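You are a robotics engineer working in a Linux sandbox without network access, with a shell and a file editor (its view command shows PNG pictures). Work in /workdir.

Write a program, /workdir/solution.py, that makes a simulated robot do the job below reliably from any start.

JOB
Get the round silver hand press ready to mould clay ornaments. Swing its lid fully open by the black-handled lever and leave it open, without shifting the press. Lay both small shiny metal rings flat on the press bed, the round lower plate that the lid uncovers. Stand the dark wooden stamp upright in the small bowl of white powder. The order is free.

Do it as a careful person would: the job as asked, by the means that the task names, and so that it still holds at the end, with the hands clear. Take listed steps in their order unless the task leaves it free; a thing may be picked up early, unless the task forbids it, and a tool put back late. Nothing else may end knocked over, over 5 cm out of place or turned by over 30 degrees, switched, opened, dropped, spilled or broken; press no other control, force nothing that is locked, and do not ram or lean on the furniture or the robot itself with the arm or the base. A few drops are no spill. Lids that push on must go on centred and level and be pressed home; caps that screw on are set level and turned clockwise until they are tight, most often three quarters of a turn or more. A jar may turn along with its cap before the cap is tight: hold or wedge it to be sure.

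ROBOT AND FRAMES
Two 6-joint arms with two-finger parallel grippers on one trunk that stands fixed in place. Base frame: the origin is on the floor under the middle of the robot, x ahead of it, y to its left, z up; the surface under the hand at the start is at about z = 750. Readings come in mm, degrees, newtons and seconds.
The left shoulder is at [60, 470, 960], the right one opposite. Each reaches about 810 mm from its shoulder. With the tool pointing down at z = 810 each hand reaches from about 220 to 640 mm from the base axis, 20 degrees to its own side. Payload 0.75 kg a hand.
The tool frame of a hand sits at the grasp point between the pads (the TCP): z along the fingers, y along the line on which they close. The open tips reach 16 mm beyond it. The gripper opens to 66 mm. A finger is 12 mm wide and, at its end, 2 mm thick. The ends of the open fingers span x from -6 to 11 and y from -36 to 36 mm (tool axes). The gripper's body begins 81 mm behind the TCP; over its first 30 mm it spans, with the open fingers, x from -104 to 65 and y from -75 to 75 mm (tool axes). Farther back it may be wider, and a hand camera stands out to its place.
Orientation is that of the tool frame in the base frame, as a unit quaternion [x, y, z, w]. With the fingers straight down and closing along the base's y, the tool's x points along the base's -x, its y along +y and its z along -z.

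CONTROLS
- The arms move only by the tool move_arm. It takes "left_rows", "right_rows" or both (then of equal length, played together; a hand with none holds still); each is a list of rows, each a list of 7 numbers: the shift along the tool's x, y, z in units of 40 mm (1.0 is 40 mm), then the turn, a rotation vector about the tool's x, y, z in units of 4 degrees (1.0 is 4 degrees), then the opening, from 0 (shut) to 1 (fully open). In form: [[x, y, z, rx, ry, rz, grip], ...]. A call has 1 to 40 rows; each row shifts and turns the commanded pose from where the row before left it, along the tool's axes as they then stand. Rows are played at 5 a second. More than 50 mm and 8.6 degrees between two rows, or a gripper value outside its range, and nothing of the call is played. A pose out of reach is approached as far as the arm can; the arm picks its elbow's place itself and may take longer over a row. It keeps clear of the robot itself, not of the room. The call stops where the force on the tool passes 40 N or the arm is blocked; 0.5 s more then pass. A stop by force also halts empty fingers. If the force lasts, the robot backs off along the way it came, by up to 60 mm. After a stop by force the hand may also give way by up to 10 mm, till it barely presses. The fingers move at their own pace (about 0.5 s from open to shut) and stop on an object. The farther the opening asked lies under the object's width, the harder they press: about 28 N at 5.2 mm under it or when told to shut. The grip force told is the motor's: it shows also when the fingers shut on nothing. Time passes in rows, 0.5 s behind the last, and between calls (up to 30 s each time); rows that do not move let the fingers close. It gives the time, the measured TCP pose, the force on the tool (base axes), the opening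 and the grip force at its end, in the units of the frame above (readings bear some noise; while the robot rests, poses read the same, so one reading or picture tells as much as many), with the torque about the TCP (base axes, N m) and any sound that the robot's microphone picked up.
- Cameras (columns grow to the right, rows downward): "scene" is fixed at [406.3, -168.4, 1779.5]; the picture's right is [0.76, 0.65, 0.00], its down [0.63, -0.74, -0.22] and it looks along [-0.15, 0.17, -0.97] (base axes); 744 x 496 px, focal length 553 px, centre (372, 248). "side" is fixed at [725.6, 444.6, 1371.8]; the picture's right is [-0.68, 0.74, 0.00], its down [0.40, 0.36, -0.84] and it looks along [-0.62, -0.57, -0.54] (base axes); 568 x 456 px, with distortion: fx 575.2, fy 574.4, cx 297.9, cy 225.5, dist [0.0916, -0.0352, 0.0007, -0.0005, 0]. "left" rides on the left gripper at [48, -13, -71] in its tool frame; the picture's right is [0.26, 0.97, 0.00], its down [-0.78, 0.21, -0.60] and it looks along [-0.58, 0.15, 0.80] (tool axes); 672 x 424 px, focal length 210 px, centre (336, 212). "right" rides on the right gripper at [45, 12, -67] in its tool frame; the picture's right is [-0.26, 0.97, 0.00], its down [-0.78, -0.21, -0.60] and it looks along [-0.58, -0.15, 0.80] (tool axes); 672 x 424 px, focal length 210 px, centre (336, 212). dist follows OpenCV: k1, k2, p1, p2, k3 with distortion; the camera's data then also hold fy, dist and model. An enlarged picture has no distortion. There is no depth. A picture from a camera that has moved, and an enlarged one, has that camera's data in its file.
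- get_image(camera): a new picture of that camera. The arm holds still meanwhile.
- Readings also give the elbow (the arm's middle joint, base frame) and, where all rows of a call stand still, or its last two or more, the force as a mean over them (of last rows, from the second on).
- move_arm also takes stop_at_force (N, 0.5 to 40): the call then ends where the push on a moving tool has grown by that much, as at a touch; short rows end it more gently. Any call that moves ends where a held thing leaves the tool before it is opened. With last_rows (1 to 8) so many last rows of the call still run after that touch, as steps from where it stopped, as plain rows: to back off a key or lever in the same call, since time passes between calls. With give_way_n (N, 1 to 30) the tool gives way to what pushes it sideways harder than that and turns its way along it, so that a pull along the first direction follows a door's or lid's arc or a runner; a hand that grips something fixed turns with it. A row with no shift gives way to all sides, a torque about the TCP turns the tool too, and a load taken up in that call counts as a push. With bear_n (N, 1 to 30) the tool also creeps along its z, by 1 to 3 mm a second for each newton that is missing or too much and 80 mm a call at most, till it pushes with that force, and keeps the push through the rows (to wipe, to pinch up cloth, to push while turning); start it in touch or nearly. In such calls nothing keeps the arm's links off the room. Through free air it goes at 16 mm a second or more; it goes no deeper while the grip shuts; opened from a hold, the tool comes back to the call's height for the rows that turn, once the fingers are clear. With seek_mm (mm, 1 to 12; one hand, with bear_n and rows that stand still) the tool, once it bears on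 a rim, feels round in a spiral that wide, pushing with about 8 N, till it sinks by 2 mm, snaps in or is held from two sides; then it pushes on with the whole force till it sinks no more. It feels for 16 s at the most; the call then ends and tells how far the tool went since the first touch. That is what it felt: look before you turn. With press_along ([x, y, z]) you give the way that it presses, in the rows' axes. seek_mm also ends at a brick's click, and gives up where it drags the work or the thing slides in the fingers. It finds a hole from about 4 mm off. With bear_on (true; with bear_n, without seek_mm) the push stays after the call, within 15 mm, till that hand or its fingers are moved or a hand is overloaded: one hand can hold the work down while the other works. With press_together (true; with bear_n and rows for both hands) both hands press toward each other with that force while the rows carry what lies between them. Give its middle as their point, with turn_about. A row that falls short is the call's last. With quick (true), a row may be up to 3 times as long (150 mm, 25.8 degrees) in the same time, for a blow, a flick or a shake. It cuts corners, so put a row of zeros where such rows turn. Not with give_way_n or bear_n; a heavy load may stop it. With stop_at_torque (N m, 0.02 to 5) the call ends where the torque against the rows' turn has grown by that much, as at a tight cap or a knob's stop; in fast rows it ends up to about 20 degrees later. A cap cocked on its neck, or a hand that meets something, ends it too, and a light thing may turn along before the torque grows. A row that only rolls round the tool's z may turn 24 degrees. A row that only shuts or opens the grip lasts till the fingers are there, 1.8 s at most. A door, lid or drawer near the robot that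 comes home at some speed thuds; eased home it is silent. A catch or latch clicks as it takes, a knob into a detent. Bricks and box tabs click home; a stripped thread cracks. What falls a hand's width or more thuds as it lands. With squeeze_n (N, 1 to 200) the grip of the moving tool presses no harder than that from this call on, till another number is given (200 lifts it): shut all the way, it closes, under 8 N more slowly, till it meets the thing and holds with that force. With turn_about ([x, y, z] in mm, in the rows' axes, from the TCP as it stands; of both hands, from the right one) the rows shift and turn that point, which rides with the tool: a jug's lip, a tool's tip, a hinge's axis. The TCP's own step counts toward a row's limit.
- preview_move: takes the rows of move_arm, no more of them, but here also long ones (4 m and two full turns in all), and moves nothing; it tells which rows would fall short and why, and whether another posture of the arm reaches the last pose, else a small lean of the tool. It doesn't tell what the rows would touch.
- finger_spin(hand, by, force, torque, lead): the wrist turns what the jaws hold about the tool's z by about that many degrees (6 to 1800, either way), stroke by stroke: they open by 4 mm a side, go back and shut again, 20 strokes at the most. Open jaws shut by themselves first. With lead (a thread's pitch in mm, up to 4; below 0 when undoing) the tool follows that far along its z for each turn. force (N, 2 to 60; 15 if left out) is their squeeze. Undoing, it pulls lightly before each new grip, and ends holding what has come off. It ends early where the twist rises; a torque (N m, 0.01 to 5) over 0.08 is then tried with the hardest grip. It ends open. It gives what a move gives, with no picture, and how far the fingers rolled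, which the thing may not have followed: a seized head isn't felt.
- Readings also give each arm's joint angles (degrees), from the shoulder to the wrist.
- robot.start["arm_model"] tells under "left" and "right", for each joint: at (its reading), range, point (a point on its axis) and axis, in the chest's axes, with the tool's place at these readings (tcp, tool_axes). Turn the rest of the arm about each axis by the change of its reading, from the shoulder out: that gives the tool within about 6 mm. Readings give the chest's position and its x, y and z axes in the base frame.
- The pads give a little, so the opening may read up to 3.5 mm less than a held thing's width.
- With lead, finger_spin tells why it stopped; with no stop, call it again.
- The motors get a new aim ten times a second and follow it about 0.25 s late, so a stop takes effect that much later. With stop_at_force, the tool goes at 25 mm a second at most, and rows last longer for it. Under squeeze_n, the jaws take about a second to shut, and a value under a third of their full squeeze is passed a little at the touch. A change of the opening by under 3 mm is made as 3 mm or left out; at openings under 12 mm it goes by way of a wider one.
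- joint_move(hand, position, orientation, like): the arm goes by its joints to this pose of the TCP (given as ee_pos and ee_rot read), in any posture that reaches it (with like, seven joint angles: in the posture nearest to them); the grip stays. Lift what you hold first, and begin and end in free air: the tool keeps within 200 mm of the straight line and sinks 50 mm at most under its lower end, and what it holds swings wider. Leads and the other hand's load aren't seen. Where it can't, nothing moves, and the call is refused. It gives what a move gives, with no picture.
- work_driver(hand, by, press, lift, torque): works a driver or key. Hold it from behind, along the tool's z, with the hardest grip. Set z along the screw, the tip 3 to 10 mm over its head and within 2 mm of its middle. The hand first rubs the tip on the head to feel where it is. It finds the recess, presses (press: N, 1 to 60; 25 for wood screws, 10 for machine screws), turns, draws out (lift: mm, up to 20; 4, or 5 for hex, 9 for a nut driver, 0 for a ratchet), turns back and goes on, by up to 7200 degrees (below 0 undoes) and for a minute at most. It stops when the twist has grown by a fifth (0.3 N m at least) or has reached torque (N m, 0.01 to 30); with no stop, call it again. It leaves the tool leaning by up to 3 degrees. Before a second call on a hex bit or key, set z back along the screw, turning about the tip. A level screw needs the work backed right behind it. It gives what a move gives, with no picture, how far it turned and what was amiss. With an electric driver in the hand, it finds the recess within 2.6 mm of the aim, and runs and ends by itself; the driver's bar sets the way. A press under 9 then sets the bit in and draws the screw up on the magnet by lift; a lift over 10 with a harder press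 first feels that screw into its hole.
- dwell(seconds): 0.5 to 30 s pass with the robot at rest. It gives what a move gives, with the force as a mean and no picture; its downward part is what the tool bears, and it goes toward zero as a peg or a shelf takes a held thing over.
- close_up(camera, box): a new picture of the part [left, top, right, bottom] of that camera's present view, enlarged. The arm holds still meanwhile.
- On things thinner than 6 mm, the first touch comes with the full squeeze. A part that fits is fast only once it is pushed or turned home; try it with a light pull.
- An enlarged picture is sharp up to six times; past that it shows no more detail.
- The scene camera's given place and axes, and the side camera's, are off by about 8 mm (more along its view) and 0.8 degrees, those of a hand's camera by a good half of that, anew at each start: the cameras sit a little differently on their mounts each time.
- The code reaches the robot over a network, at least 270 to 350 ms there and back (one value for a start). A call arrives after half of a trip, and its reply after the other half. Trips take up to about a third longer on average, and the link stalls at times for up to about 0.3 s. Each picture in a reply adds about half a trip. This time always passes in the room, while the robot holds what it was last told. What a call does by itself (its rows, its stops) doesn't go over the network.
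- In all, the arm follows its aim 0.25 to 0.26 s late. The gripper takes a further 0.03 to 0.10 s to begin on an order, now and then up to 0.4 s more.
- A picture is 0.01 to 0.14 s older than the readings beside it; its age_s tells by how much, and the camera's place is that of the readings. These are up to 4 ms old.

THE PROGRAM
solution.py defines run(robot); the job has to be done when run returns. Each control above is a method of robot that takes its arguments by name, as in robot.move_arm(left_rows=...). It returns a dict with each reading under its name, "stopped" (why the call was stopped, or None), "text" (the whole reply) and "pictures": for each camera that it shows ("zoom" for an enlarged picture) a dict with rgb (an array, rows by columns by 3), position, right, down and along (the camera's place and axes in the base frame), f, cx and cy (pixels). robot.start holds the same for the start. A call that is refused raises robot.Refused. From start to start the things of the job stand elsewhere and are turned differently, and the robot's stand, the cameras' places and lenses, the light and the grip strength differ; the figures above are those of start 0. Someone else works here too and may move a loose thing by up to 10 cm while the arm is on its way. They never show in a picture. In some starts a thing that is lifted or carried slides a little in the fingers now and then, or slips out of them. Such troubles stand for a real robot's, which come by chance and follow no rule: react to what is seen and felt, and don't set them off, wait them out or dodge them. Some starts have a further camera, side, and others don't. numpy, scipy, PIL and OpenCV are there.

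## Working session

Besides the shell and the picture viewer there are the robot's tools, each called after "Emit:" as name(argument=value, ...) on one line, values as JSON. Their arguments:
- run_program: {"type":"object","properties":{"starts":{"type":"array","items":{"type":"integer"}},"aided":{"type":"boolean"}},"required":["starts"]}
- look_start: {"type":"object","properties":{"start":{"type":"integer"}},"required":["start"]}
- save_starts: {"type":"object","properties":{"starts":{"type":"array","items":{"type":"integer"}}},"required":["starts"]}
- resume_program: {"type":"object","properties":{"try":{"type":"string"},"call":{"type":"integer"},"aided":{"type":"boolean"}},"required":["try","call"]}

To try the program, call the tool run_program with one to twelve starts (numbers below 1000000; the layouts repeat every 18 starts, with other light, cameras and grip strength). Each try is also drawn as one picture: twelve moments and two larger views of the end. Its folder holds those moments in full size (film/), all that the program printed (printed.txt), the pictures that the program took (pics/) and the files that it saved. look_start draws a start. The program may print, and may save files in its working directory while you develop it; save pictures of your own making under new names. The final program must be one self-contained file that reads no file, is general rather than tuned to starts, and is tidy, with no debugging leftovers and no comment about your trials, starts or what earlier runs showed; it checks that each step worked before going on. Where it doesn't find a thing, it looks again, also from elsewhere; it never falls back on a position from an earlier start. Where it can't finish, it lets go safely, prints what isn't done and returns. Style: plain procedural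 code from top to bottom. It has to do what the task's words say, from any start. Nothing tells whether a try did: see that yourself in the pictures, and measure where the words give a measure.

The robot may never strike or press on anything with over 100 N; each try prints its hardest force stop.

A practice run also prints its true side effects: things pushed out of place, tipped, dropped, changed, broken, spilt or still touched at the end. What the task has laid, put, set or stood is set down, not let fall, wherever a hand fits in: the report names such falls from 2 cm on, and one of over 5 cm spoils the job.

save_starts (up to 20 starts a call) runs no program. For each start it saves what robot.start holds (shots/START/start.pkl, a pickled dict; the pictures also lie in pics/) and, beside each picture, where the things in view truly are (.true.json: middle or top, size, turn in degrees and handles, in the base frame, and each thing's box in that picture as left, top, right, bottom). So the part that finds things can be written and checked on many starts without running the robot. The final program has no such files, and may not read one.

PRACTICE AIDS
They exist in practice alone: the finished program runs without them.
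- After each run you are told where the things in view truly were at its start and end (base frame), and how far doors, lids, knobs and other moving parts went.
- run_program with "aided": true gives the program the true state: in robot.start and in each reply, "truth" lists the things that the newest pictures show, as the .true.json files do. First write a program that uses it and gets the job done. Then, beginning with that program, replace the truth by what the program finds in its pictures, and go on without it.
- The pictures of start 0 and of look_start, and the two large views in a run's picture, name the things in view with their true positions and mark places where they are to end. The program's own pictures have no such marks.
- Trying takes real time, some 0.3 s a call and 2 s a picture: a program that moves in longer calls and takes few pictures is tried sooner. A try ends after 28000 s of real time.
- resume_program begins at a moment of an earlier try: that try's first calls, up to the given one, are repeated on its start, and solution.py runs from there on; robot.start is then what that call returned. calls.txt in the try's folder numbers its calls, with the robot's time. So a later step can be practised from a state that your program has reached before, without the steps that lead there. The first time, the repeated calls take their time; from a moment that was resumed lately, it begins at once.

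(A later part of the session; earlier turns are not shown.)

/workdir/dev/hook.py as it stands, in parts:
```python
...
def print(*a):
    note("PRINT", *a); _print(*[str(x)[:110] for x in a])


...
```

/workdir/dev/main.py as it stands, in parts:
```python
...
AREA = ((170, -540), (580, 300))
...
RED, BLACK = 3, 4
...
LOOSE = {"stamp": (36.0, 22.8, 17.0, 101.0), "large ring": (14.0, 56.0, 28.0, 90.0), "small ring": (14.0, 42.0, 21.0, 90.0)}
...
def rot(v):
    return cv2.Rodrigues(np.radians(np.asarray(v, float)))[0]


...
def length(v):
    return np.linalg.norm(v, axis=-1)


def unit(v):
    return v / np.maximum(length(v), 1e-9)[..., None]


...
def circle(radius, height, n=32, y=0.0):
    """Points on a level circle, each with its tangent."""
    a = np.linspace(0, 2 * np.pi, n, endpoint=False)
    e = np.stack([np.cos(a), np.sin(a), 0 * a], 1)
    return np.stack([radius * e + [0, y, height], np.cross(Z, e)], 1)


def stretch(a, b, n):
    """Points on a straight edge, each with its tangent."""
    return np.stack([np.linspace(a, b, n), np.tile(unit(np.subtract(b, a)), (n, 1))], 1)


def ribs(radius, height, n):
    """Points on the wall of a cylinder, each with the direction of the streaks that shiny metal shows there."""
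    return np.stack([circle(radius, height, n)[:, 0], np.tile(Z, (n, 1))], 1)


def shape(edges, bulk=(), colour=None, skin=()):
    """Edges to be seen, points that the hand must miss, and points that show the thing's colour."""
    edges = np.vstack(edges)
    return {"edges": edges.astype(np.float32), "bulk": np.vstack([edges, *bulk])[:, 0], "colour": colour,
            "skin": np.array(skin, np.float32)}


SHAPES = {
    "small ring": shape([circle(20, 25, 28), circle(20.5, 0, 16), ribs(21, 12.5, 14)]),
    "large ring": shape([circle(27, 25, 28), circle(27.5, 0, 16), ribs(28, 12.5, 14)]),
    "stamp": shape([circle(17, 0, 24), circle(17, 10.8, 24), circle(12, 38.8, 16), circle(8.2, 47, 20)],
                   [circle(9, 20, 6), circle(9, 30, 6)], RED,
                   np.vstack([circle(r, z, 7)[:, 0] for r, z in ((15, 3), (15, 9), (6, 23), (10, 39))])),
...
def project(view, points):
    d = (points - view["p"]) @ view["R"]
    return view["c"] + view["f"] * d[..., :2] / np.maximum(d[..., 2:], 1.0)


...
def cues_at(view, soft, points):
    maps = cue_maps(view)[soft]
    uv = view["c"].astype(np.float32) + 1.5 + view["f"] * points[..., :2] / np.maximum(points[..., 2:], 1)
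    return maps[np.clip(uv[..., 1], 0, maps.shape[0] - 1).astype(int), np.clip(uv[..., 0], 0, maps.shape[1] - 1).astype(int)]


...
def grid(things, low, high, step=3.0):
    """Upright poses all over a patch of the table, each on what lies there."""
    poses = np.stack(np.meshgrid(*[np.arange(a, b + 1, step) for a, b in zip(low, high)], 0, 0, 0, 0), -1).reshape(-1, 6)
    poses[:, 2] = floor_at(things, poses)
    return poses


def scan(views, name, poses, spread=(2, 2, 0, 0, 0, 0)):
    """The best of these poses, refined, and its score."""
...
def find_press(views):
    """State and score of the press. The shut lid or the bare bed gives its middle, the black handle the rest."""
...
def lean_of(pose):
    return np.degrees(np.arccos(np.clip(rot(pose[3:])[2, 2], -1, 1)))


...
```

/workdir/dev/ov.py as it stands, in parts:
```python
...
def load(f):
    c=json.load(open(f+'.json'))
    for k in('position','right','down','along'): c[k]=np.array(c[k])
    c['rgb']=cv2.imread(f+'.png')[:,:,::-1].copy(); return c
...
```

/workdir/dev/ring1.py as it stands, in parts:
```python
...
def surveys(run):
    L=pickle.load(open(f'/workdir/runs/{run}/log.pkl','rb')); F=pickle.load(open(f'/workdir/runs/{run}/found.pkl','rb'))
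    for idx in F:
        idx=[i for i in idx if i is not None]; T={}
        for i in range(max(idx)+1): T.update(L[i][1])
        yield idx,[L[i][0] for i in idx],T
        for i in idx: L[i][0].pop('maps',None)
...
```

Emit:
run_program(starts=[220,221,222,223,224,225], aided=true)

```text
start 220: the program ran to its end; ended at 2172 s after 748 calls; force stops 0; side effects: flower stamp tipped; picture: runs/014_start220/film.png
truly, at the start (base frame, mm): press lid middle [410.0, 28.0, 786.0], turned to -0.0 degrees (shut 0.0, open 105.0); small ring form middle [264.0, 23.0, 762.0], turned 50.0 degrees; press bed top [410.0, 40.0, 771.0], turned 0.0 degrees; middle ring form middle [254.0, -95.0, 762.0], turned -19.0 degrees; flower clay stamp middle [406.0, -209.0, 773.0], turned 111.0 degrees; chalk bowl top [381.0, -382.0, 754.0], turned 163.0 degrees; string lights plug middle [300.0, 685.0, 1110.0], turned 0.0 degrees; string lights lead middle [378.0, 685.0, 1170.0]; socket switch middle [300.0, 683.0, 1022.0], turned to 8.0 degrees (shut -8.0, open 8.0)
truly, at the end (base frame, mm): press lid middle [409.0, 165.0, 887.0], turned to 105.0 degrees (shut 0.0, open 105.0); small ring form middle [436.0, 66.0, 783.0], turned -38.0 degrees; press bed top [411.0, 40.0, 771.0], turned 1.0 degrees; middle ring form middle [410.0, 4.0, 783.0], turned -81.0 degrees; flower clay stamp middle [441.0, -205.0, 764.0], turned 123.0 degrees; chalk bowl top [381.0, -382.0, 754.0], turned 163.0 degrees; chalk powder bowl middle [381.0, -382.0, 768.0], turned 163.0 degrees; wheel head middle [630.0, -475.0, 815.0], turned to 0.0 degrees (shut 0.0, open 360.0); banding wheel middle [630.0, -475.0, 773.0], turned -90.0 degrees
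truly, parts that move: press lid turns from 0 (shut) to 105 (open) degrees: -0 at the start, -0 to 105 on the way, 105 at the end; socket switch turns from -8 (shut) to 8 (open) degrees: 8 at the start, 8 to 8 on the way, 8 at the end; wheel head turns from 0 (shut) to 360 (open) degrees: 0 at the start, 0 to 0 on the way, 0 at the end; left table drawer slides from 0 (shut) to 320 (open) mm: 0 at the start, 0 to 0 on the way, 0 at the end; right table drawer slides from 0 (shut) to 320 (open) mm: 0 at the start, 0 to 0 on the way, 0 at the end
large ring: STAGED drop
small ring: STAGED drop
small ring: the small ring did not get down to its place
stamp: STAGED topple
Not done: stamp

start 221: the program ran to its end; ended at 2247 s after 802 calls; force stops 0; side effects: flower stamp tipped; picture: runs/014_start221/film.png
truly, at the start (base frame, mm): press lid middle [410.0, -22.0, 786.0], turned to -0.0 degrees (shut 0.0, open 105.0); small ring form middle [236.0, 92.0, 762.0], turned -172.0 degrees; press bed top [410.0, -10.0, 771.0], turned 0.0 degrees; middle ring form middle [262.0, -83.0, 762.0], turned -156.0 degrees; flower clay stamp middle [265.0, -317.0, 773.0], turned -154.0 degrees; chalk bowl top [385.0, -392.0, 754.0], turned -88.0 degrees; string lights lead middle [378.0, 635.0, 1170.0]; string lights plug middle [300.0, 635.0, 1110.0], turned 0.0 degrees; socket switch middle [300.0, 633.0, 1022.0], turned to 8.0 degrees (shut -8.0, open 8.0); chalk powder bowl middle [385.0, -392.0, 768.0], turned -88.0 degrees; small steel bowl middle [618.0, 398.0, 768.0], turned -90.0 degrees; tall vase middle [759.0, 538.0, 963.0], turned -90.0 degrees; hand press middle [410.0, -38.0, 771.0], turned 0.0 degrees
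truly, at the end (base frame, mm): press lid middle [408.0, 114.0, 887.0], turned to 105.0 degrees (shut 0.0, open 105.0); small ring form middle [378.0, 20.0, 783.0], turned 121.0 degrees; press bed top [412.0, -11.0, 771.0], turned 2.0 degrees; middle ring form middle [418.0, -34.0, 783.0], turned -169.0 degrees; flower clay stamp middle [281.0, -317.0, 764.0], turned -78.0 degrees; chalk bowl top [385.0, -392.0, 754.0], turned -88.0 degrees; string lights plug middle [300.0, 635.0, 1110.0], turned 0.0 degrees; socket switch middle [300.0, 633.0, 1022.0], turned to 8.0 degrees (shut -8.0, open 8.0); string lights lead middle [378.0, 635.0, 1170.0]; chalk powder bowl middle [385.0, -392.0, 768.0], turned -88.0 degrees; wheel head middle [630.0, -525.0, 815.0], turned to 0.0 degrees (shut 0.0, open 360.0); banding wheel middle [630.0, -525.0, 773.0], turned -90.0 degrees; small steel bowl middle [618.0, 398.0, 768.0], turned -90.0 degrees
truly, parts that move: press lid turns from 0 (shut) to 105 (open) degrees: -0 at the start, -0 to 105 on the way, 105 at the end; socket switch turns from -8 (shut) to 8 (open) degrees: 8 at the start, 8 to 8 on the way, 8 at the end; wheel head turns from 0 (shut) to 360 (open) degrees: 0 at the start, 0 to 0 on the way, 0 at the end; left table drawer slides from 0 (shut) to 320 (open) mm: 0 at the start, 0 to 0 on the way, 0 at the end; right table drawer slides from 0 (shut) to 320 (open) mm: 0 at the start, 0 to 0 on the way, 0 at the end
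large ring: STAGED drop
small ring: left hand would fall short: row 8, 9 (row 8: the arm would meet the robot's body; short by 4.0 mm 
small ring: left hand would fall short: row 8, 9 (row 8: the arm would meet the robot's body; short by 4.0 mm 
stamp: STAGED topple
small ring: left hand would fall short: row 8, 9 (row 8: the arm would meet the robot's body; short by 5.0 mm 
small ring: left hand would fall short: row 8, 9 (row 8: the arm would meet the robot's body; short by 5.0 mm 
small ring: left hand would fall short: row 8, 9 (row 8: the arm would meet the robot's body; short by 5.0 mm 
small ring: left hand would fall short: row 8, 9 (row 8: the arm would meet the robot's body; short by 5.0 mm 
small ring: STAGED drop
stamp: the stamp is no longer where it was
Not done: stamp

start 222: the program ran to its end; ended at 1625 s after 613 calls; force stops 0; side effects: flower stamp tipped; picture: runs/014_start222/film.png
truly, at the start (base frame, mm): press lid middle [460.0, 28.0, 786.0], turned to -0.0 degrees (shut 0.0, open 105.0); small ring form middle [295.0, 38.0, 762.0], turned -106.0 degrees; press bed top [460.0, 40.0, 771.0], turned 0.0 degrees; middle ring form middle [331.0, -182.0, 762.0], turned -20.0 degrees; flower clay stamp middle [425.0, -249.0, 773.0], turned 94.0 degrees; chalk bowl top [385.0, -362.0, 754.0], turned -11.0 degrees; hand press middle [460.0, 12.0, 771.0], turned 0.0 degrees; chalk powder bowl middle [385.0, -362.0, 768.0], turned -11.0 degrees
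truly, at the end (base frame, mm): press lid middle [460.0, 165.0, 887.0], turned to 105.0 degrees (shut 0.0, open 105.0); small ring form middle [422.0, 35.0, 783.0], turned 165.0 degrees; press bed top [460.0, 40.0, 771.0], turned 0.0 degrees; middle ring form middle [469.0, -5.0, 783.0], turned 61.0 degrees; flower clay stamp middle [456.0, -238.0, 764.0], turned 125.0 degrees; chalk bowl top [385.0, -362.0, 754.0], turned -11.0 degrees; socket switch middle [350.0, 683.0, 1022.0], turned to 8.0 degrees (shut -8.0, open 8.0); chalk powder bowl middle [385.0, -362.0, 768.0], turned -11.0 degrees; string lights lead middle [428.0, 685.0, 1170.0]; wheel head middle [680.0, -475.0, 815.0], turned to 0.0 degrees (shut 0.0, open 360.0)
truly, parts that move: press lid turns from 0 (shut) to 105 (open) degrees: -0 at the start, -0 to 105 on the way, 105 at the end; wheel head turns from 0 (shut) to 360 (open) degrees: 0 at the start, 0 to 0 on the way, 0 at the end; right table drawer slides from 0 (shut) to 320 (open) mm: 0 at the start, 0 to 0 on the way, 0 at the end; left table drawer slides from 0 (shut) to 320 (open) mm: 0 at the start, 0 to 0 on the way, 0 at the end; socket switch turns from -8 (shut) to 8 (open) degrees: 8 at the start, 8 to 8 on the way, 8 at the end
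large ring: the large ring is no longer where it was
large ring: STAGED drop
small ring: STAGED drop
small ring: the small ring is no longer where it was
stamp: STAGED topple
stamp: no hand has the reach and the room to move the stamp
stamp: no hand has the reach and the room to move the stamp
stamp: no hand has the reach and the room to move the stamp
stamp: no hand has the reach and the room to move the stamp
stamp: no hand has the reach and the room to move the stamp
stamp: no hand has the reach and the room to move the stamp
stamp: no hand has the reach and the room to move the stamp
stamp: no hand has the reach and the room to move the stamp
stamp: no hand has the reach and the room to move the stamp
Not done: stamp

start 223: the program ran to its end; ended at 2265 s after 702 calls; force stops 0; side effects: flower stamp tipped; ring small was dropped, not set down; picture: runs/014_start223/film.png
truly, at the start (base frame, mm): press lid middle [410.0, -22.0, 786.0], turned to -0.0 degrees (shut 0.0, open 105.0); small ring form middle [286.0, -70.0, 762.0], turned -172.0 degrees; press bed top [410.0, -10.0, 771.0], turned 0.0 degrees; middle ring form middle [241.0, -163.0, 762.0], turned 128.0 degrees; flower clay stamp middle [332.0, -210.0, 773.0], turned -81.0 degrees; chalk bowl top [379.0, -338.0, 754.0], turned 52.0 degrees; hand press middle [410.0, -38.0, 771.0], turned 0.0 degrees; chalk powder bowl middle [379.0, -338.0, 768.0], turned 52.0 degrees
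truly, at the end (base frame, mm): press lid middle [410.0, 115.0, 887.0], turned to 105.0 degrees (shut 0.0, open 105.0); small ring form middle [328.0, 89.0, 771.0], turned 8.0 degrees; press bed top [410.0, -10.0, 771.0], turned 0.0 degrees; middle ring form middle [384.0, -38.0, 783.0], turned -3.0 degrees; flower clay stamp middle [330.0, -184.0, 764.0], turned 91.0 degrees; chalk bowl top [379.0, -338.0, 754.0], turned 52.0 degrees; socket switch middle [300.0, 633.0, 1022.0], turned to 8.0 degrees (shut -8.0, open 8.0); string lights lead middle [378.0, 635.0, 1170.0]; chalk powder bowl middle [379.0, -338.0, 768.0], turned 52.0 degrees; wheel head middle [630.0, -525.0, 815.0], turned to 0.0 degrees (shut 0.0, open 360.0); banding wheel middle [630.0, -525.0, 773.0], turned -90.0 degrees; small steel bowl middle [618.0, 398.0, 768.0], turned -90.0 degrees
truly, parts that move: press lid turns from 0 (shut) to 105 (open) degrees: -0 at the start, -0 to 105 on the way, 105 at the end; wheel head turns from 0 (shut) to 360 (open) degrees: 0 at the start, 0 to 0 on the way, 0 at the end; socket switch turns from -8 (shut) to 8 (open) degrees: 8 at the start, 8 to 8 on the way, 8 at the end; left table drawer slides from 0 (shut) to 320 (open) mm: 0 at the start, 0 to 0 on the way, 0 at the end
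large ring: STAGED drop
small ring: STAGED drop
stamp: STAGED topple
small ring: no hand has the reach and the room to move the small ring
small ring: no hand has the reach and the room to move the small ring
small ring: no hand has the reach and the room to move the small ring
small ring: no hand has the reach and the room to move the small ring
small ring: no hand has the reach and the room to move the small ring
small ring: no hand has the reach and the room to move the small ring
Not done: small ring, stamp

start 224: the program ran to its end; ended at 591 s after 292 calls; force stops 0; side effects: flower stamp tipped; picture: runs/014_start224/film.png
truly, at the start (base frame, mm): press lid middle [410.0, 78.0, 786.0], turned to -0.0 degrees (shut 0.0, open 105.0); small ring form middle [256.0, 145.0, 762.0], turned 150.0 degrees; press bed top [410.0, 90.0, 771.0], turned 0.0 degrees; middle ring form middle [276.0, -62.0, 762.0], turned -92.0 degrees; flower clay stamp middle [282.0, -199.0, 773.0], turned -30.0 degrees; chalk bowl top [416.0, -300.0, 754.0], turned -91.0 degrees; hand press middle [410.0, 62.0, 771.0], turned 0.0 degrees; chalk powder bowl middle [416.0, -300.0, 768.0], turned -91.0 degrees
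truly, at the end (base frame, mm): press lid middle [410.0, 215.0, 887.0], turned to 105.0 degrees (shut 0.0, open 105.0); small ring form middle [397.0, 102.0, 783.0], turned -143.0 degrees; press bed top [410.0, 90.0, 771.0], turned 0.0 degrees; middle ring form middle [242.0, -10.0, 762.0], turned -91.0 degrees; flower clay stamp middle [253.0, -105.0, 764.0], turned -96.0 degrees; chalk bowl top [416.0, -300.0, 754.0], turned -91.0 degrees; chalk powder bowl middle [416.0, -300.0, 768.0], turned -91.0 degrees; wheel head middle [630.0, -425.0, 815.0], turned to 0.0 degrees (shut 0.0, open 360.0); newspaper sheet middle [625.0, -145.0, 750.0], its own corners [[482.0, 8.0, 750.0], [499.0, -312.0, 751.0], [768.0, -298.0, 750.0], [751.0, 22.0, 751.0]], 100% lying open; banding wheel middle [630.0, -425.0, 773.0], turned -90.0 degrees; hand press middle [410.0, 62.0, 771.0], turned 0.0 degrees
truly, parts that move: press lid turns from 0 (shut) to 105 (open) degrees: -0 at the start, -0 to 105 on the way, 105 at the end; wheel head turns from 0 (shut) to 360 (open) degrees: 0 at the start, 0 to 0 on the way, 0 at the end; right table drawer slides from 0 (shut) to 320 (open) mm: 0 at the start, 0 to 0 on the way, 0 at the end; left table drawer slides from 0 (shut) to 320 (open) mm: 0 at the start, 0 to 0 on the way, 0 at the end; socket switch turns from -8 (shut) to 8 (open) degrees: 8 at the start, 8 to 8 on the way, 8 at the end
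large ring: STAGED drop
large ring: the fingers did not close on the large ring
small ring: STAGED drop
stamp: STAGED topple
 pair: pair[0])
                      ~~~~~^^^^^^^^
  File "solution.py", line 829, in merit
    puts[key] = plan_put(arm, things, name, held, goal_spots(things, name))[0]
                ~~~~~~~~^^^^^^^^^^^^^^^^^^^^^^^^^^^^^^^^^^^^^^^^^^^^^^^^^^^
  File "solution.py", line 806, in plan_put
    return value, option[:2]
                  ~~~~~~^^^^
TypeError: 'NoneType' object is not subscriptable

start 225: the program ran to its end; ended at 2227 s after 749 calls; force stops 0; side effects: none; picture: runs/014_start225/film.png
truly, at the start (base frame, mm): press lid middle [410.0, -22.0, 786.0], turned to -0.0 degrees (shut 0.0, open 105.0); small ring form middle [275.0, -82.0, 762.0], turned -3.0 degrees; press bed top [410.0, -10.0, 771.0], turned 0.0 degrees; middle ring form middle [236.0, -178.0, 762.0], turned -153.0 degrees; flower clay stamp middle [321.0, -226.0, 773.0], turned -112.0 degrees; chalk bowl top [301.0, -371.0, 754.0], turned 54.0 degrees; string lights plug middle [300.0, 635.0, 1110.0], turned 0.0 degrees; string lights lead middle [378.0, 635.0, 1170.0]; socket switch middle [300.0, 633.0, 1022.0], turned to 8.0 degrees (shut -8.0, open 8.0); chalk powder bowl middle [301.0, -371.0, 768.0], turned 54.0 degrees
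truly, at the end (base frame, mm): press lid middle [409.0, 115.0, 887.0], turned to 105.0 degrees (shut 0.0, open 105.0); small ring form middle [272.0, -40.0, 771.0], turned 53.0 degrees; press bed top [411.0, -11.0, 771.0], turned 1.0 degrees; middle ring form middle [436.0, -14.0, 783.0], turned -128.0 degrees; flower clay stamp middle [306.0, -371.0, 785.0], turned -62.0 degrees; chalk bowl top [301.0, -371.0, 754.0], turned 54.0 degrees; string lights plug middle [300.0, 635.0, 1110.0], turned 0.0 degrees; socket switch middle [300.0, 633.0, 1022.0], turned to 8.0 degrees (shut -8.0, open 8.0); string lights lead middle [378.0, 635.0, 1170.0]; chalk powder bowl middle [301.0, -371.0, 768.0], turned 54.0 degrees; wheel head middle [630.0, -525.0, 815.0], turned to 0.0 degrees (shut 0.0, open 360.0); right table drawer middle [420.0, -510.0, 646.0], slid to 0.0 (shut 0.0, open 320.0); banding wheel middle [630.0, -525.0, 773.0], turned -90.0 degrees; small steel bowl middle [618.0, 398.0, 768.0], turned -90.0 degrees
truly, parts that move: press lid turns from 0 (shut) to 105 (open) degrees: -0 at the start, -0 to 105 on the way, 105 at the end; socket switch turns from -8 (shut) to 8 (open) degrees: 8 at the start, 8 to 8 on the way, 8 at the end; wheel head turns from 0 (shut) to 360 (open) degrees: 0 at the start, 0 to 0 on the way, 0 at the end; right table drawer slides from 0 (shut) to 320 (open) mm: 0 at the start, 0 to 0 on the way, 0 at the end; left table drawer slides from 0 (shut) to 320 (open) mm: 0 at the start, 0 to 0 on the way, 0 at the end
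large ring: STAGED drop
small ring: STAGED drop
stamp: STAGED topple
stamp: the fingers did not close on the stamp
Not done: small ring
```

```bash
cd /workdir; for r in 220 221 223; do echo "== $r"; awk '/STAGED topple/{f=1} f' runs/014_start$r/notes.txt | grep -E "stamp|PRINT" | sed 's/flower clay //; s/ ring form//g; s/  */ /g' | cut -c1-120 | head -9; done; echo == 222;  awk '/STAGED topple/{f=1} f' runs/014_start222/notes.txt | grep -E "stamp|PRINT" | sed 's/flower clay //; s/ ring form//g; s/  */ /g' | cut -c1-120 | head -5;  echo == 225;  awk '/STAGED drop at/{f++} f>1' runs/014_start225/notes.txt | grep -E "stamp|PRINT|small" | sed 's/flower clay //; s/ ring form//g; s/  */ /g' | cut -c1-120 | head -40; cat dev/ring1.py | head -40
```

```text
== 220
PRINT stamp: STAGED topple
 pic 50 right stamp ([441.0, -205.0, 764.0], 101)
 stamp [ 428.6 -223.1 770.3 -66.8 78.7 0. ] 0.35
 stamp [ 428.7 -223.2 770.2 -66.9 78.4 0. ] 0.33
 stamp [ 448.2 -201.5 750. 0. 0. 0. ] 0.27
 stamp [ 427.9 -223.3 771.5 -68.5 80.1 0. ] 0.33
 stamp [ 427.9 -222.4 771.5 -66. 84.6 0. ] 0.33
 stamp [ 427.6 -221.8 771.9 -64.7 85.7 0. ] 0.32
 stamp [ 427.7 -223.8 772.3 -68.3 80.4 0. ] 0.34
== 221
PRINT stamp: STAGED topple
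 pic 48 right stamp ([281.0, -317.0, 764.0], 101)
 stamp [ 290.9 -315.9 750. 0. 0. 0. ] 0.33
 stamp [ 290.9 -316. 750. 0. 0. 0. ] 0.30
 stamp [ 293.4 -315.6 750. 0. 0. 0. ] 0.29
PRINT small ring: left hand would fall short: row 8, 9 (row 8: the arm would meet the robot's body; short by 5.0 mm and 
 stamp [ 291.7 -318.5 750. 0. 0. 0. ] 0.33
 stamp [ 292.2 -317. 750. 0. 0. 0. ] 0.29
 stamp [ 290.5 -312.5 750. 0. 0. 0. ] 0.30
== 223
PRINT stamp: STAGED topple
 pic 56 right stamp ([330.0, -184.0, 764.0], 101)
 stamp [ 322.6 -193.4 750. 0. 0. 0. ] 0.27
 stamp [ 322.5 -187.2 750. 0. 0. 0. ] 0.26
 stamp [ 323.3 -188.7 750. 0. 0. 0. ] 0.26
PRINT small ring: no hand has the reach and the room to move the small ring
 stamp [ 323. -193.4 750. 0. 0. 0. ] 0.26
 stamp [ 323. -185.7 750. 0. 0. 0. ] 0.26
 stamp [ 322.5 -181.4 750. 0. 0. 0. ] 0.27
== 222
PRINT stamp: STAGED topple
 pic 55 right stamp ([456.0, -238.0, 764.0], 101)
 stamp [ 439.3 -250.8 769.8 -51.3 92.7 0. ] 0.36
 stamp [ 439.6 -250.9 769.6 -52.3 89.4 0. ] 0.34
 stamp [ 464.3 -235. 750. 0. 0. 0. ] 0.30
== 225
PRINT small ring: STAGED drop
 pic 43 right small ([272.0, -40.0, 771.0], 90)
 stamp [ 325.3 -227.7 750. 0. 0. 0. ] 0.69
 small ring [268.3 -35. 771.8 55.3 71. 0. ] 0.34
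 stamp [ 325.3 -227.7 750. 0. 0. 0. ] 0.70
 small ring [268. -35.4 772.5 56.1 71.1 0. ] 0.32
 stamp [ 325.5 -228. 750. 0. 0. 0. ] 0.71
 small ring [450.2 -19.8 769. 5.3 -10.5 0. ] 0.32
STEP stamp
stamp plan right 10.00 42.39 12.00
stamp seen [0.5 1. 0. 0. 0. 0. ] 0.73
stamp miss [1.5 0.7 1.5]
stamp opening 18.20
stamp put [ 303.7 -369.2 762. ] -2.52 10.00
PRINT stamp: STAGED topple
 pic 56 right stamp ([344.0, -208.0, 764.0], 101)
 stamp [ 332. -224.9 770.4 -71.7 76. 0. ] 0.33
 small ring [445.4 -22.6 774.4 8.6 -2.3 0. ] 0.32
 stamp [ 332. -225. 770.4 -71.4 76.4 0. ] 0.34
 small ring [267.7 -35.8 772.6 56.7 69.8 0. ] 0.33
 stamp [ 340.5 -209.7 750. 0. 0. 0. ] 0.31
 small ring [448.6 -21.7 771.5 4.2 -13.1 0. ] 0.33
 stamp [ 332.1 -225.3 769.7 -71.7 73. 0. ] 0.34
 small ring [268.2 -35.1 771.6 56.6 70.4 0. ] 0.32
 stamp [ 352.2 -204.6 750. 0. 0. 0. ] 0.27
 small ring [268. -35.2 771.7 56.3 70.7 0. ] 0.31
 stamp [ 352.2 -204.7 750. 0. 0. 0. ] 0.28
 small ring [287.8 -48.9 774.4 -55.4 -71.4 0. ] 0.33
 stamp [ 332.4 -225.3 770.6 -72. 75.6 0. ] 0.34
 small ring [268.1 -35.1 771.8 56.3 69.9 0. ] 0.34
 stamp [ 352.5 -203.8 750. 0. 0. 0. ] 0.28
 small ring [267.9 -35.7 772.2 57.2 69. 0. ] 0.31
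 stamp [ 352.8 -203.6 750. 0. 0. 0. ] 0.31
 small ring [286.9 -50.5 773.8 -55.4 -70.4 0. ] 0.29
 stamp [ 332. -225.1 770.5 -71.3 74.3 0. ] 0.33
 small ring [268.3 -35.5 772.8 56.8 69.5 0. ] 0.34
 stamp [ 331.6 -225.1 770.7 -70.8 77.4 0. ] 0.34
 small ring [448.8 -19.6 768.9 6. -7. 0. ] 0.31
 stamp [ 339.9 -208.3 750. 0. 0. 0. ] 0.29
 small ring [429.7 -26.8 785.9 12. -11.8 0. ] 0.30
import sys,pickle,time; sys.path.insert(0,'/workdir/dev')
import main
from main import *
np.set_printoptions(precision=1,suppress=True,linewidth=220)
def ribs(r,n,zs): return np.array([[[r*np.cos(a),r*np.sin(a),z],Z] for a in np.arange(n)*2*np.pi/n for z in zs])
def models(r):
    return {'top':shape([circle(r-1,25)]),
            'two':shape([circle(r-1,25,28),circle(r-.5,0,20)]),
            'rib':shape([circle(r-1,25,28),circle(r-.5,0,16),ribs(r-.5,12,(12.5,))]),
            'wall':shape([circle(r-1,25,24),circle(r-.5,0,24),ribs(r,24,(12.5,))])}
NAMES={'small ring':'small ring form','large ring':'middle ring form'}
def surveys(run):
    L=pickle.load(open(f'/workdir/runs/{run}/log.pkl','rb')); F=pickle.load(open(f'/workdir/runs/{run}/found.pkl','rb'))
    for idx in F:
        idx=[i for i in idx if i is not None]; T={}
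        for i in range(max(idx)+1): T.update(L[i][1])
        yield idx,[L[i][0] for i in idx],T
        for i in idx: L[i][0].pop('maps',None)
if __name__=='__main__':
  for run,use in (('009_start0',(0,3,4,5)),('009_start10',(0,3,4,5,6))):
    for k,(idx,views,T) in enumerate(surveys(run)):
        if k not in use: continue
        state,_=find_press(views); things={'press':state*[1,1,1,0,0,1]}; g=state[:2]-T['press bed']['top'][:2]
        poses=grid(things,*AREA)
        for name,r in (('small ring',21),('large ring',28)):
            t=T[NAMES[name]]; c=np.array(t['centre'][:2])+g; out=[]
            for m,sh in models(r).items():
                SHAPES['x']=sh; d=length(poses[:,:2]-c)
                p1,v1=scan(views,'x',poses[d<9]); p0,v0=scan(views,'x',poses[d>15])
                out.append('%s %.2f/%.2f e%.0f %s'%(m,v1,v0,length(p1[:2]-c),p0[:2].round()))
            print(run,k,name[:5],t['centre'],t['tilt'],' | '.join(out))
```

```bash
cd /workdir; cat > dev/lie1.py <<'EOF'
import sys,pickle; sys.path.insert(0,'/workdir/dev')
from main import *
run,key,i0=sys.argv[1],sys.argv[2],int(sys.argv[3])
L=pickle.load(open(f'/workdir/runs/{run}/log.pkl','rb')); T={}
tiles=[]
for i,(v,t,_) in enumerate(L):
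    T.update(t)
    if i<i0 or key not in t: continue
    c=np.array(T[key]['centre'],float); uv=project(v,c); d=length(c-v['p'])
    s=int(210*55/d)
    if not(0<uv[0]<672 and 0<uv[1]<424) or d>420: continue
    im=cv2.getRectSubPix(v['rgb'],(2*s,2*s),tuple(map(float,uv))); im=cv2.resize(im,(200,200),interpolation=cv2.INTER_CUBIC)
    cv2.putText(im,'%d d%.0f'%(i,d),(2,14),0,0.45,(0,255,0)); tiles.append(im)
    if len(tiles)==6: break
while len(tiles)<6: tiles.append(tiles[0]*0)
cv2.imwrite(sys.argv[4],np.hstack(tiles)[...,::-1])
EOF
python dev/lie1.py 014_start220 'flower clay stamp' 50 dev/a1.png; python dev/lie1.py 014_start221 'flower clay stamp' 48 dev/a2.png; python dev/lie1.py 014_start223 'flower clay stamp' 56 dev/a3.png; python dev/lie1.py 014_start225 'small ring form' 43 dev/a4.png; python dev/lie1.py 014_start223 'small ring form' 56 dev/a5.png; python -c "
import cv2,numpy as np
cv2.imwrite('dev/out.png',np.vstack([cv2.imread('dev/a%d.png'%k) for k in range(1,6)]))"; ls -la runs/014_start220/log.pkl; df -h . | tail -1
```

```text
-rw-r--r-- 1 agent agent 168878206 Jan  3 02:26 runs/014_start220/log.pkl
/dev/vda        252G  5.9G   76G   8% /
```

View /workdir/dev/out.png

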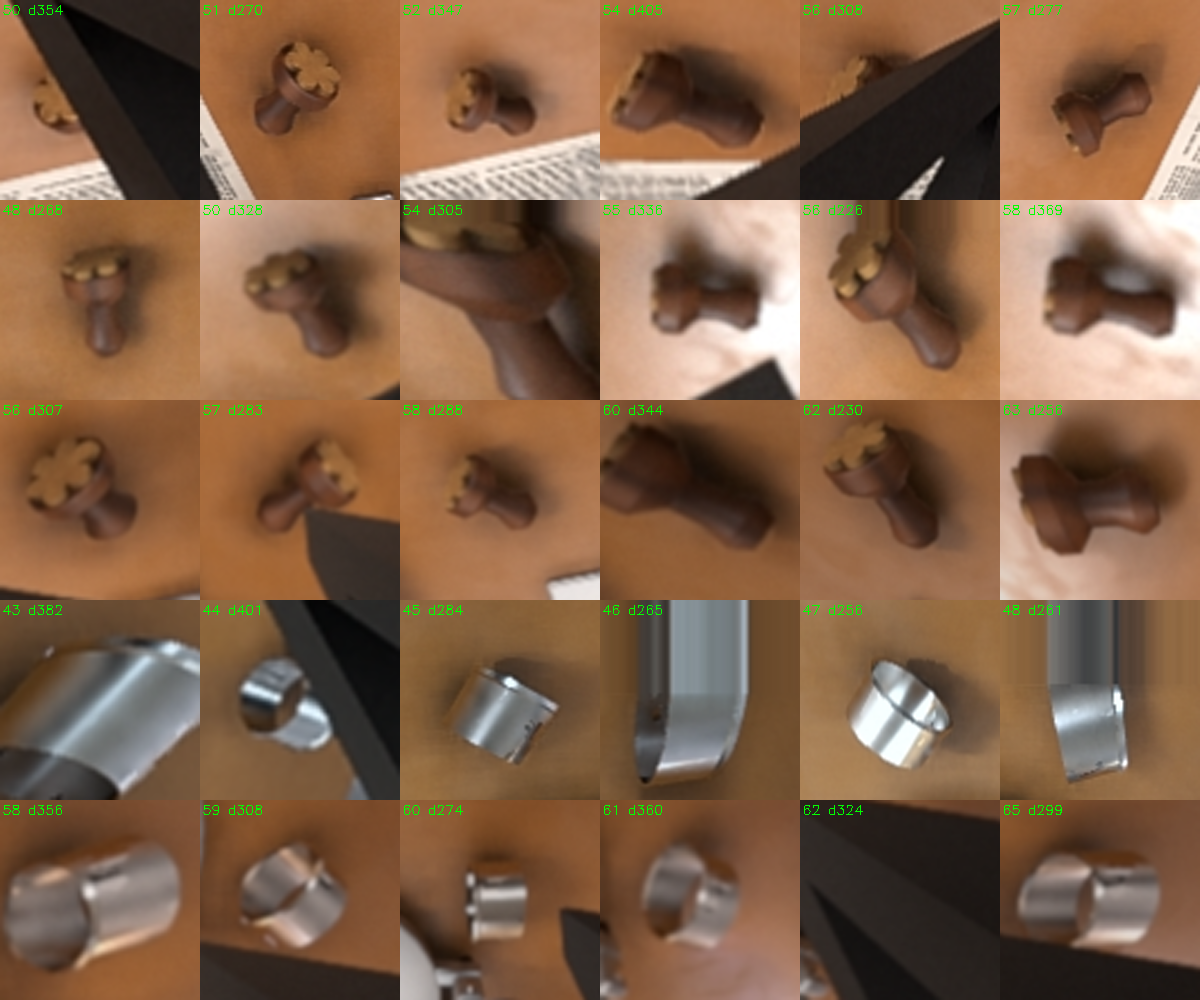

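```bash
cd /workdir; grep -E "plan|PRINT|seen|STAGED|put|opening" runs/014_start221/notes.txt | sed 's/  */ /g' | cut -c1-250 | head -40; echo; grep -E -A14 "STAGED drop at" runs/014_start220/notes.txt | tail -16 | sed 's/flower clay //; s/ ring form//g; s/  */ /g' | cut -c1-140;  grep -B8 -A3 "did not get down" runs/014_start220/notes.txt | sed 's/flower clay //; s/ ring form//g; s/  */ /g' | cut -c1-140; echo; grep -B8 -A3 "did not close" runs/014_start224/notes.txt runs/014_start225/notes.txt -h | sed 's/flower clay //; s/ ring form//g; s/  */ /g' | cut -c1-140
```

```text
lid plan (('right', (0, 56), (50, 82)), 103) 11.30
handle seen -1 0.94
large ring plan right 10.00 62.40 12.00
large ring seen [ 0.2 -0. 0. 0. 0. 0. ] 0.55
large ring opening 54.60
large ring put [430.4 -28.9 771. ] 49.96 10.00
STAGED drop at [421.5 -32.1 804. ]
PRINT large ring: STAGED drop
small ring plan left 5.47 -5.14 12.00
small ring seen [4.3 2.4 0. 0. 0. 0. ] 0.60
PRINT small ring: left hand would fall short: row 8, 9 (row 8: the arm would meet the robot's body; short by 4.0 mm and 0.0 degrees; no clear posture reaches the last pose from here; it does with the tool turned by [-9.0, 11.0, -2.0] degrees about th
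small ring plan left 4.69 -5.14 12.00
small ring seen [3.8 1.2 0. 0. 0. 0. ] 0.60
PRINT small ring: left hand would fall short: row 8, 9 (row 8: the arm would meet the robot's body; short by 4.0 mm and 0.0 degrees; no clear posture reaches the last pose from here; it does with the tool turned by [-9.0, 11.0, -2.0] degrees about th
stamp plan right 10.00 -3.95 12.00
stamp seen [ 1.5 -0.3 0. 0. 0. 0. ] 0.63
stamp opening 17.80
stamp put [ 389.8 -387.5 762. ] 14.03 10.00
PRINT stamp: STAGED topple
small ring plan left 3.00 -5.14 12.00
small ring seen [3.3 1. 0. 0. 0. 0. ] 0.60
PRINT small ring: left hand would fall short: row 8, 9 (row 8: the arm would meet the robot's body; short by 5.0 mm and 0.0 degrees; no clear posture reaches the last pose from here; it does with the tool turned by [-9.0, 11.0, -3.0] degrees about th
small ring plan left 4.13 -5.17 12.00
small ring seen [2.2 1.5 0. 0. 0. 0. ] 0.58
PRINT small ring: left hand would fall short: row 8, 9 (row 8: the arm would meet the robot's body; short by 5.0 mm and 0.0 degrees; no clear posture reaches the last pose from here; it does with the tool turned by [-9.0, 11.0, -3.0] degrees about th
small ring plan left 5.18 -5.10 12.00
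small ring seen [3.3 2.6 0. 0. 0. 0. ] 0.61
PRINT small ring: left hand would fall short: row 8, 9 (row 8: the arm would meet the robot's body; short by 5.0 mm and 0.0 degrees; no clear posture reaches the last pose from here; it does with the tool turned by [-9.0, 11.0, -2.0] degrees about th
small ring plan left 5.02 -5.08 12.00
small ring seen [4.2 1.3 0. 0. 0. 0. ] 0.62
PRINT small ring: left hand would fall short: row 8, 9 (row 8: the arm would meet the robot's body; short by 5.0 mm and 0.0 degrees; no clear posture reaches the last pose from here; it does with the tool turned by [-9.0, 11.0, -2.0] degrees about th
small ring plan left 4.76 -25.07 2.00
small ring seen [3.7 0.6 0. 0. 0. 0. ] 0.66
small ring opening 41.20
small ring put [380.5 21.5 771. ] -54.45 8.97
STAGED drop at [368. 16.7 806.4]
PRINT small ring: STAGED drop
small ring plan left 5.94 -16.16 2.00
small ring seen [2.9 1.6 0. 0. 0. 0. ] 0.66
small ring opening 40.90

small ring put [440.8 57.2 771. ] -97.32 10.00
STAGED drop at [329.6 31.3 807.8]
PRINT small ring: STAGED drop
 pic 34 right small ([316.0, 37.0, 773.0], 41)
 press [417.1 32.8 750. 108.5 0. -1.2] 0.61
 bowl [ 384.4 -383.3 750. 0. 0. 0. ] 0.89
 stamp [ 411. -213.4 750. 0. 0. 0. ] 0.58
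 large ring [415. -0. 771. 0. 0. 0.] 0.53
 small ring [331.4 32. 761.7 -1.1 -39.2 0. ] 0.41
 survey [34, 35, 36, 37, 38, 39] cpu 20.1
STEP small ring
small ring plan left 6.01 178.34 -20.00
small ring seen [-2.2 0.8 0. 0. 0. 0. ] 0.55
small ring miss [ 1.2 -1.5 1.2]
small ring opening 40.30
small ring put [448.3 64. 771. ] 28.70 9.13
small ring opening 40.30
small ring put [448.3 64. 771. ] 28.70 9.13
small ring put [329.2 32.8 750. ] -58.39 10.00
 pic 41 left small ([325.0, 34.0, 800.0], 3); press bed ([411.0, 40.0, 771.0], 1.0)
small ring held [ 3.2 0. 14.4 0. 199.1 0. ] [-1.8 1. 0.1 0. 2. 0. ] 0.62 40.30
 !! 394.10 left force [-2.3 7.8 34.2] q [58.6 34.1 98.8 -1.3 24.9 1.4] None []
small ring down [ 6.8 -8. 24.5]
 pic 42 left small ([328.0, 29.0, 788.0], 4)
PRINT small ring: the small ring did not get down to its place
 pic 43 right small ([293.0, -65.0, 762.0], 0)
 press [416.7 32.5 750. 107.2 0. -1. ] 0.63
 bowl [ 385.3 -385.1 750. 0. 0. 0. ] 0.87

 large ring [340.9 -1.9 750. 0. 0. 0. ] 0.46
 small ring [259.6 145.2 750. 0. 0. 0. ] 0.46
 survey [27, 28, 29, 30, 31, 32] cpu 10.0
STEP large ring
large ring plan right 9.28 79.00 30.00
large ring seen [-0.2 -0.6 0. 0. 0. 0. ] 0.57
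large ring miss [3.9 2.4 5.1]
large ring opening 0.00
PRINT large ring: the fingers did not close on the large ring
 pic 34 right middle ([242.0, -10.0, 762.0], 0)
 press [412.8 88.8 750. 105.8 0. -1. ] 0.62
 bowl [ 420. -296.3 750. 0. 0. 0. ] 0.74
--
 large ring [441. -17.3 771. 0. 0. 0. ] 0.49
 small ring [287.4 -49.6 773.8 -55.1 -70.4 0. ] 0.31
 survey [143, 144, 145, 146, 147, 148, 149, 150, 151] cpu 60.7
STEP stamp
stamp plan right 9.83 -39.07 22.00
stamp seen [-0.3 0.3 0. 0. 0. 0. ] 0.39
stamp miss [0.4 0.1 0.2]
stamp opening 0.00
PRINT stamp: the fingers did not close on the stamp
 pic 153 right stamp ([480.0, -133.0, 764.0], 101)
 press [416.4 -14.3 750. 104.7 0. -0.6] 0.63
 bowl [ 303.6 -369. 750. 0. 0. 0. ] 0.87
```

```bash
cd /workdir; cat > dev/lie2.py <<'EOF'
import sys,pickle,time; sys.path.insert(0,'/workdir/dev')
import main
from main import *
from ring1 import surveys
np.set_printoptions(precision=1,suppress=True,linewidth=220)
KEY={'small ring':'small ring form','large ring':'middle ring form','stamp':'flower clay stamp'}
if __name__=='__main__':
    data=[]
    for run in ['014_start%d'%k for k in range(220,226)]:
        seen={}
        for idx,views,T in surveys(run):
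            for name,key in KEY.items():
                if key in T and T[key]['tilt']>20 and len(idx)==6:
                    k=(name,tuple(T[key]['centre']))
                    if seen.get(k,0)<1:
                        seen[k]=seen.get(k,0)+1
                        data.append((run,name,[dict(v) for v in views],dict(T))); print(run,name,idx,T[key]['centre'],T[key]['tilt'],T[key].get('yaw'))
    for d in data:
        for v in d[2]: v.pop('maps',None)
    pickle.dump(data,open('/workdir/dev/lying.pkl','wb'))
EOF
python dev/lie2.py
```

```text
014_start220 small ring [34, 35, 36, 37, 38, 39] [316.0, 37.0, 773.0] 41 51.0
014_start220 stamp [50, 51, 52, 53, 54, 55] [441.0, -205.0, 764.0] 101 123.0
014_start221 stamp [48, 49, 50, 51, 52, 53] [281.0, -317.0, 764.0] 101 -78.0
014_start222 small ring [41, 42, 43, 44, 45, 46] [324.0, 77.0, 771.0] 90 127.0
014_start222 stamp [55, 56, 57, 58, 59, 60] [456.0, -238.0, 764.0] 101 125.0
014_start223 large ring [27, 28, 29, 30, 31, 32] [354.0, -80.0, 776.0] 35 74.0
014_start223 small ring [43, 44, 45, 46, 47, 48] [328.0, 89.0, 771.0] 90 8.0
014_start223 stamp [56, 57, 58, 59, 60, 61] [330.0, -184.0, 764.0] 101 91.0
014_start224 stamp [48, 49, 50, 51, 52, 53] [253.0, -105.0, 764.0] 101 -96.0
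014_start225 small ring [43, 44, 45, 46, 47, 48] [272.0, -40.0, 771.0] 90 53.0
014_start225 stamp [56, 57, 58, 59, 60, 61] [344.0, -208.0, 764.0] 101 -31.0
014_start225 stamp [153, 154, 155, 156, 157, 158] [480.0, -133.0, 764.0] 101 -63.0
```

```bash
cd /workdir; cat > dev/lie3.py <<'EOF'
import sys,pickle,time; sys.path.insert(0,'/workdir/dev')
import main
from main import *
np.set_printoptions(precision=1,suppress=True,linewidth=220)
KEY={'small ring':'small ring form','large ring':'middle ring form','stamp':'flower clay stamp'}
def sides(*profile,n=6):
    out=[]
    for s in (-1,1):
        for (r0,z0),(r1,z1) in zip(profile,profile[1:]):
            k=max(2,int(round(np.hypot(r1-r0,z1-z0)/n)))
            out.append(stretch([s*r0,0,z0],[s*r1,0,z1],k+2)[1:-1])
    return np.vstack(out)
def half(r,z,n):
    c=circle(r,z,2*n); return c[c[:,0,1]<1e-6]
def likeness2(views, name, poses, soft=False):
    model, poses = SHAPES[name], np.atleast_2d(poses)
    axes = Rot.from_rotvec(poses[:, 3:], degrees=True).as_matrix()[:,:,2]
    edge, edge_seen, colour, colour_seen = np.zeros((4, len(poses)))
    for view in views:
        origin = (poses[:, :3] - view["p"]) @ view["R"]
        near = length(origin) < 560
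        z=axes[near]@view["R"]; x=unit(np.cross(origin[near]+15*z,z)); R=np.stack([x,np.cross(z,x),z],1).astype(np.float32)
        origin = origin[near, None].astype(np.float32)
        p, t = origin + model["edges"][:, 0] @ R, model["edges"][:, 1] @ R
        tx, ty = np.moveaxis(t[..., :2] * p[..., 2:] - p[..., :2] * t[..., 2:], 2, 0)
        course = np.stack([ty * ty - tx * tx, -2 * tx * ty], 2) / (tx * tx + ty * ty + 1e-6)[..., None]
        course -= course.mean(1, keepdims=True)
        cue = cues_at(view, soft, p)
        edge[near] += (cue[..., 1:3] * course).sum(2).mean(1)
        edge_seen[near] += cue[..., 0].mean(1)
        if model["colour"]:
            cue = cues_at(view, soft, origin + model["skin"] @ R)
            colour[near] += cue[..., model["colour"]].mean(1)
            colour_seen[near] += cue[..., 0].mean(1)
    least = 0.55 + 0.1 * len(views)
    edge = np.maximum(edge, 0) / np.maximum(edge_seen, least)
    return np.sqrt(edge * colour / np.maximum(colour_seen, least)) if model["colour"] else edge
old=main.likeness
def lk(views,name,poses,soft=False): return (likeness2 if name=='x' else old)(views,name,poses,soft)
main.likeness=lk
def models(name):
    if name=='stamp':
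        skin=np.vstack([circle(r, z, 7)[:, 0] for r, z in ((15, 3), (15, 9), (6, 23), (10, 39))])
        skin2=np.vstack([circle(r, z, 7)[:, 0] for r, z in ((13, 8), (8, 13), (5, 25), (8, 39))])
        prof=sides((17,2),(17,11),(7,17),(11.5,38),(8,47),n=3)
        return {'old':SHAPES['stamp'],
          'cs':shape([circle(17,0,24),circle(17,10.8,24),circle(12,38.8,16),circle(8.2,47,20),prof],(),RED,skin),
          'cs2':shape([circle(17,2,20),half(17,10.8,10),circle(8.2,47,12),prof],(),RED,skin2),
          'cs3':shape([circle(17,2,14),circle(8.2,47,8),prof],(),RED,skin2)}
    r=LOOSE[name][2]
    return {'old':SHAPES[name],
      'cs':shape([circle(r-1,25,28),circle(r-.5,0,16),ribs(r,12.5,14),sides((r,0),(r,25),n=4)]),
      'cs2':shape([circle(r-.5,25,20),circle(r-.5,0,20),ribs(r,12.5,8),sides((r,0),(r,25),n=3)]),
      'cs3':shape([half(r-.5,25,14),half(r-.5,0,14),sides((r,0),(r,25),n=3)])}
def lying_poses(things,name,low,high):
    poses=grid(things,low,high,5.0); radius,lean=LOOSE[name][2:]
    return np.vstack([poses+np.r_[0,0,radius,rot(h*Z)@Y*lean] for h in range(0,360 if name=='stamp' else 180,20)])
def centre(name,poses): return poses[:,:3]+Rot.from_rotvec(poses[:,3:],degrees=True).apply([0,0,23.5 if name=='stamp' else 12.5])
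if __name__=='__main__':
  data=pickle.load(open('/workdir/dev/lying.pkl','rb'))
  for run,name,views,T in data[int(sys.argv[1])::2]:
    t=T[KEY[name]]
    if t['tilt']<80: continue
    state,_=find_press(views); things={'press':state*[1,1,1,0,0,1]}; g=state[:2]-T['press bed']['top'][:2]
    c=np.array(t['centre'][:2])+g; poses=lying_poses(things,name,*AREA); d=length(centre(name,poses)[:,:2]-c); out=[]
    for m,sh in models(name).items():
        SHAPES['x']=sh
        p1,v1=scan(views,'x',poses[d<15],(3,3,3,8,8,0)); p0,v0=scan(views,'x',poses[d>30],(3,3,3,8,8,0))
        out.append('%s %.2f/%.2f e%.0f l%.0f %s'%(m,v1,v0,length(centre(name,p1[None])[0,:2]-c),lean_of(p1),p0[:2].round()))
    print(run[-3:],name[:5],' | '.join(out),flush=True)
    for v in views: v.pop('maps',None)
EOF
(OMP_NUM_THREADS=1 python dev/lie3.py 0 > dev/o0.txt 2>&1 & OMP_NUM_THREADS=1 python dev/lie3.py 1 > dev/o1.txt 2>&1; wait); cat dev/o0.txt dev/o1.txt
```

```text
221 stamp old 0.37/0.31 e6 l125 [ 290. -314.] | cs 0.42/0.29 e7 l102 [ 181. -187.] | cs2 0.53/0.34 e7 l100 [ 290. -314.] | cs3 0.54/0.31 e7 l101 [ 180. -177.]
222 stamp old 0.41/0.31 e12 l106 [ 461. -233.] | cs 0.44/0.27 e3 l102 [ 453. -234.] | cs2 0.52/0.24 e3 l99 [ 258. -499.] | cs3 0.53/0.28 e3 l100 [484. 119.]
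223 small old 0.38/0.32 e5 l88 [186. -41.] | cs 0.35/0.41 e7 l87 [186. -36.] | cs2 0.36/0.34 e9 l86 [186. -94.] | cs3 0.41/0.55 e7 l86 [ 349. -375.]
224 stamp old 0.37/0.32 e4 l107 [160. 233.] | cs 0.42/0.27 e5 l105 [ 168. -189.] | cs2 0.52/0.36 e4 l102 [ 168. -175.] | cs3 0.52/0.32 e4 l104 [ 167. -190.]
225 stamp old 0.38/0.19 e2 l104 [ 595. -428.] | cs 0.47/0.17 e3 l100 [ 592. -429.] | cs2 0.56/0.21 e3 l101 [ 245. -340.] | cs3 0.56/0.19 e3 l102 [ 241. -350.]
220 stamp old 0.39/0.35 e3 l104 [169. 126.] | cs 0.44/0.32 e4 l103 [ 167. -184.] | cs2 0.56/0.40 e4 l101 [ 167. -189.] | cs3 0.55/0.43 e4 l101 [ 167. -183.]
222 small old 0.43/0.32 e2 l89 [ 370. -375.] | cs 0.40/0.32 e3 l88 [ 370. -375.] | cs2 0.41/0.28 e2 l89 [ 371. -375.] | cs3 0.51/0.54 e3 l88 [ 367. -397.]
223 stamp old 0.32/0.27 e4 l107 [ 184. -172.] | cs 0.38/0.35 e4 l102 [ 178. -168.] | cs2 0.49/0.34 e4 l101 [ 170. -142.] | cs3 0.50/0.38 e5 l98 [ 171. -141.]
225 small old 0.35/0.30 e1 l89 [ 189. -103.] | cs 0.37/0.37 e0 l88 [ 189. -103.] | cs2 0.39/0.34 e0 l90 [ 189. -103.] | cs3 0.47/0.42 e0 l89 [438. -19.]
225 stamp old 0.54/0.48 e1 l98 [ 497. -131.] | cs 0.59/0.46 e1 l98 [ 494. -131.] | cs2 0.64/0.51 e1 l99 [ 488. -133.] | cs3 0.67/0.49 e2 l97 [ 499. -131.]
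```

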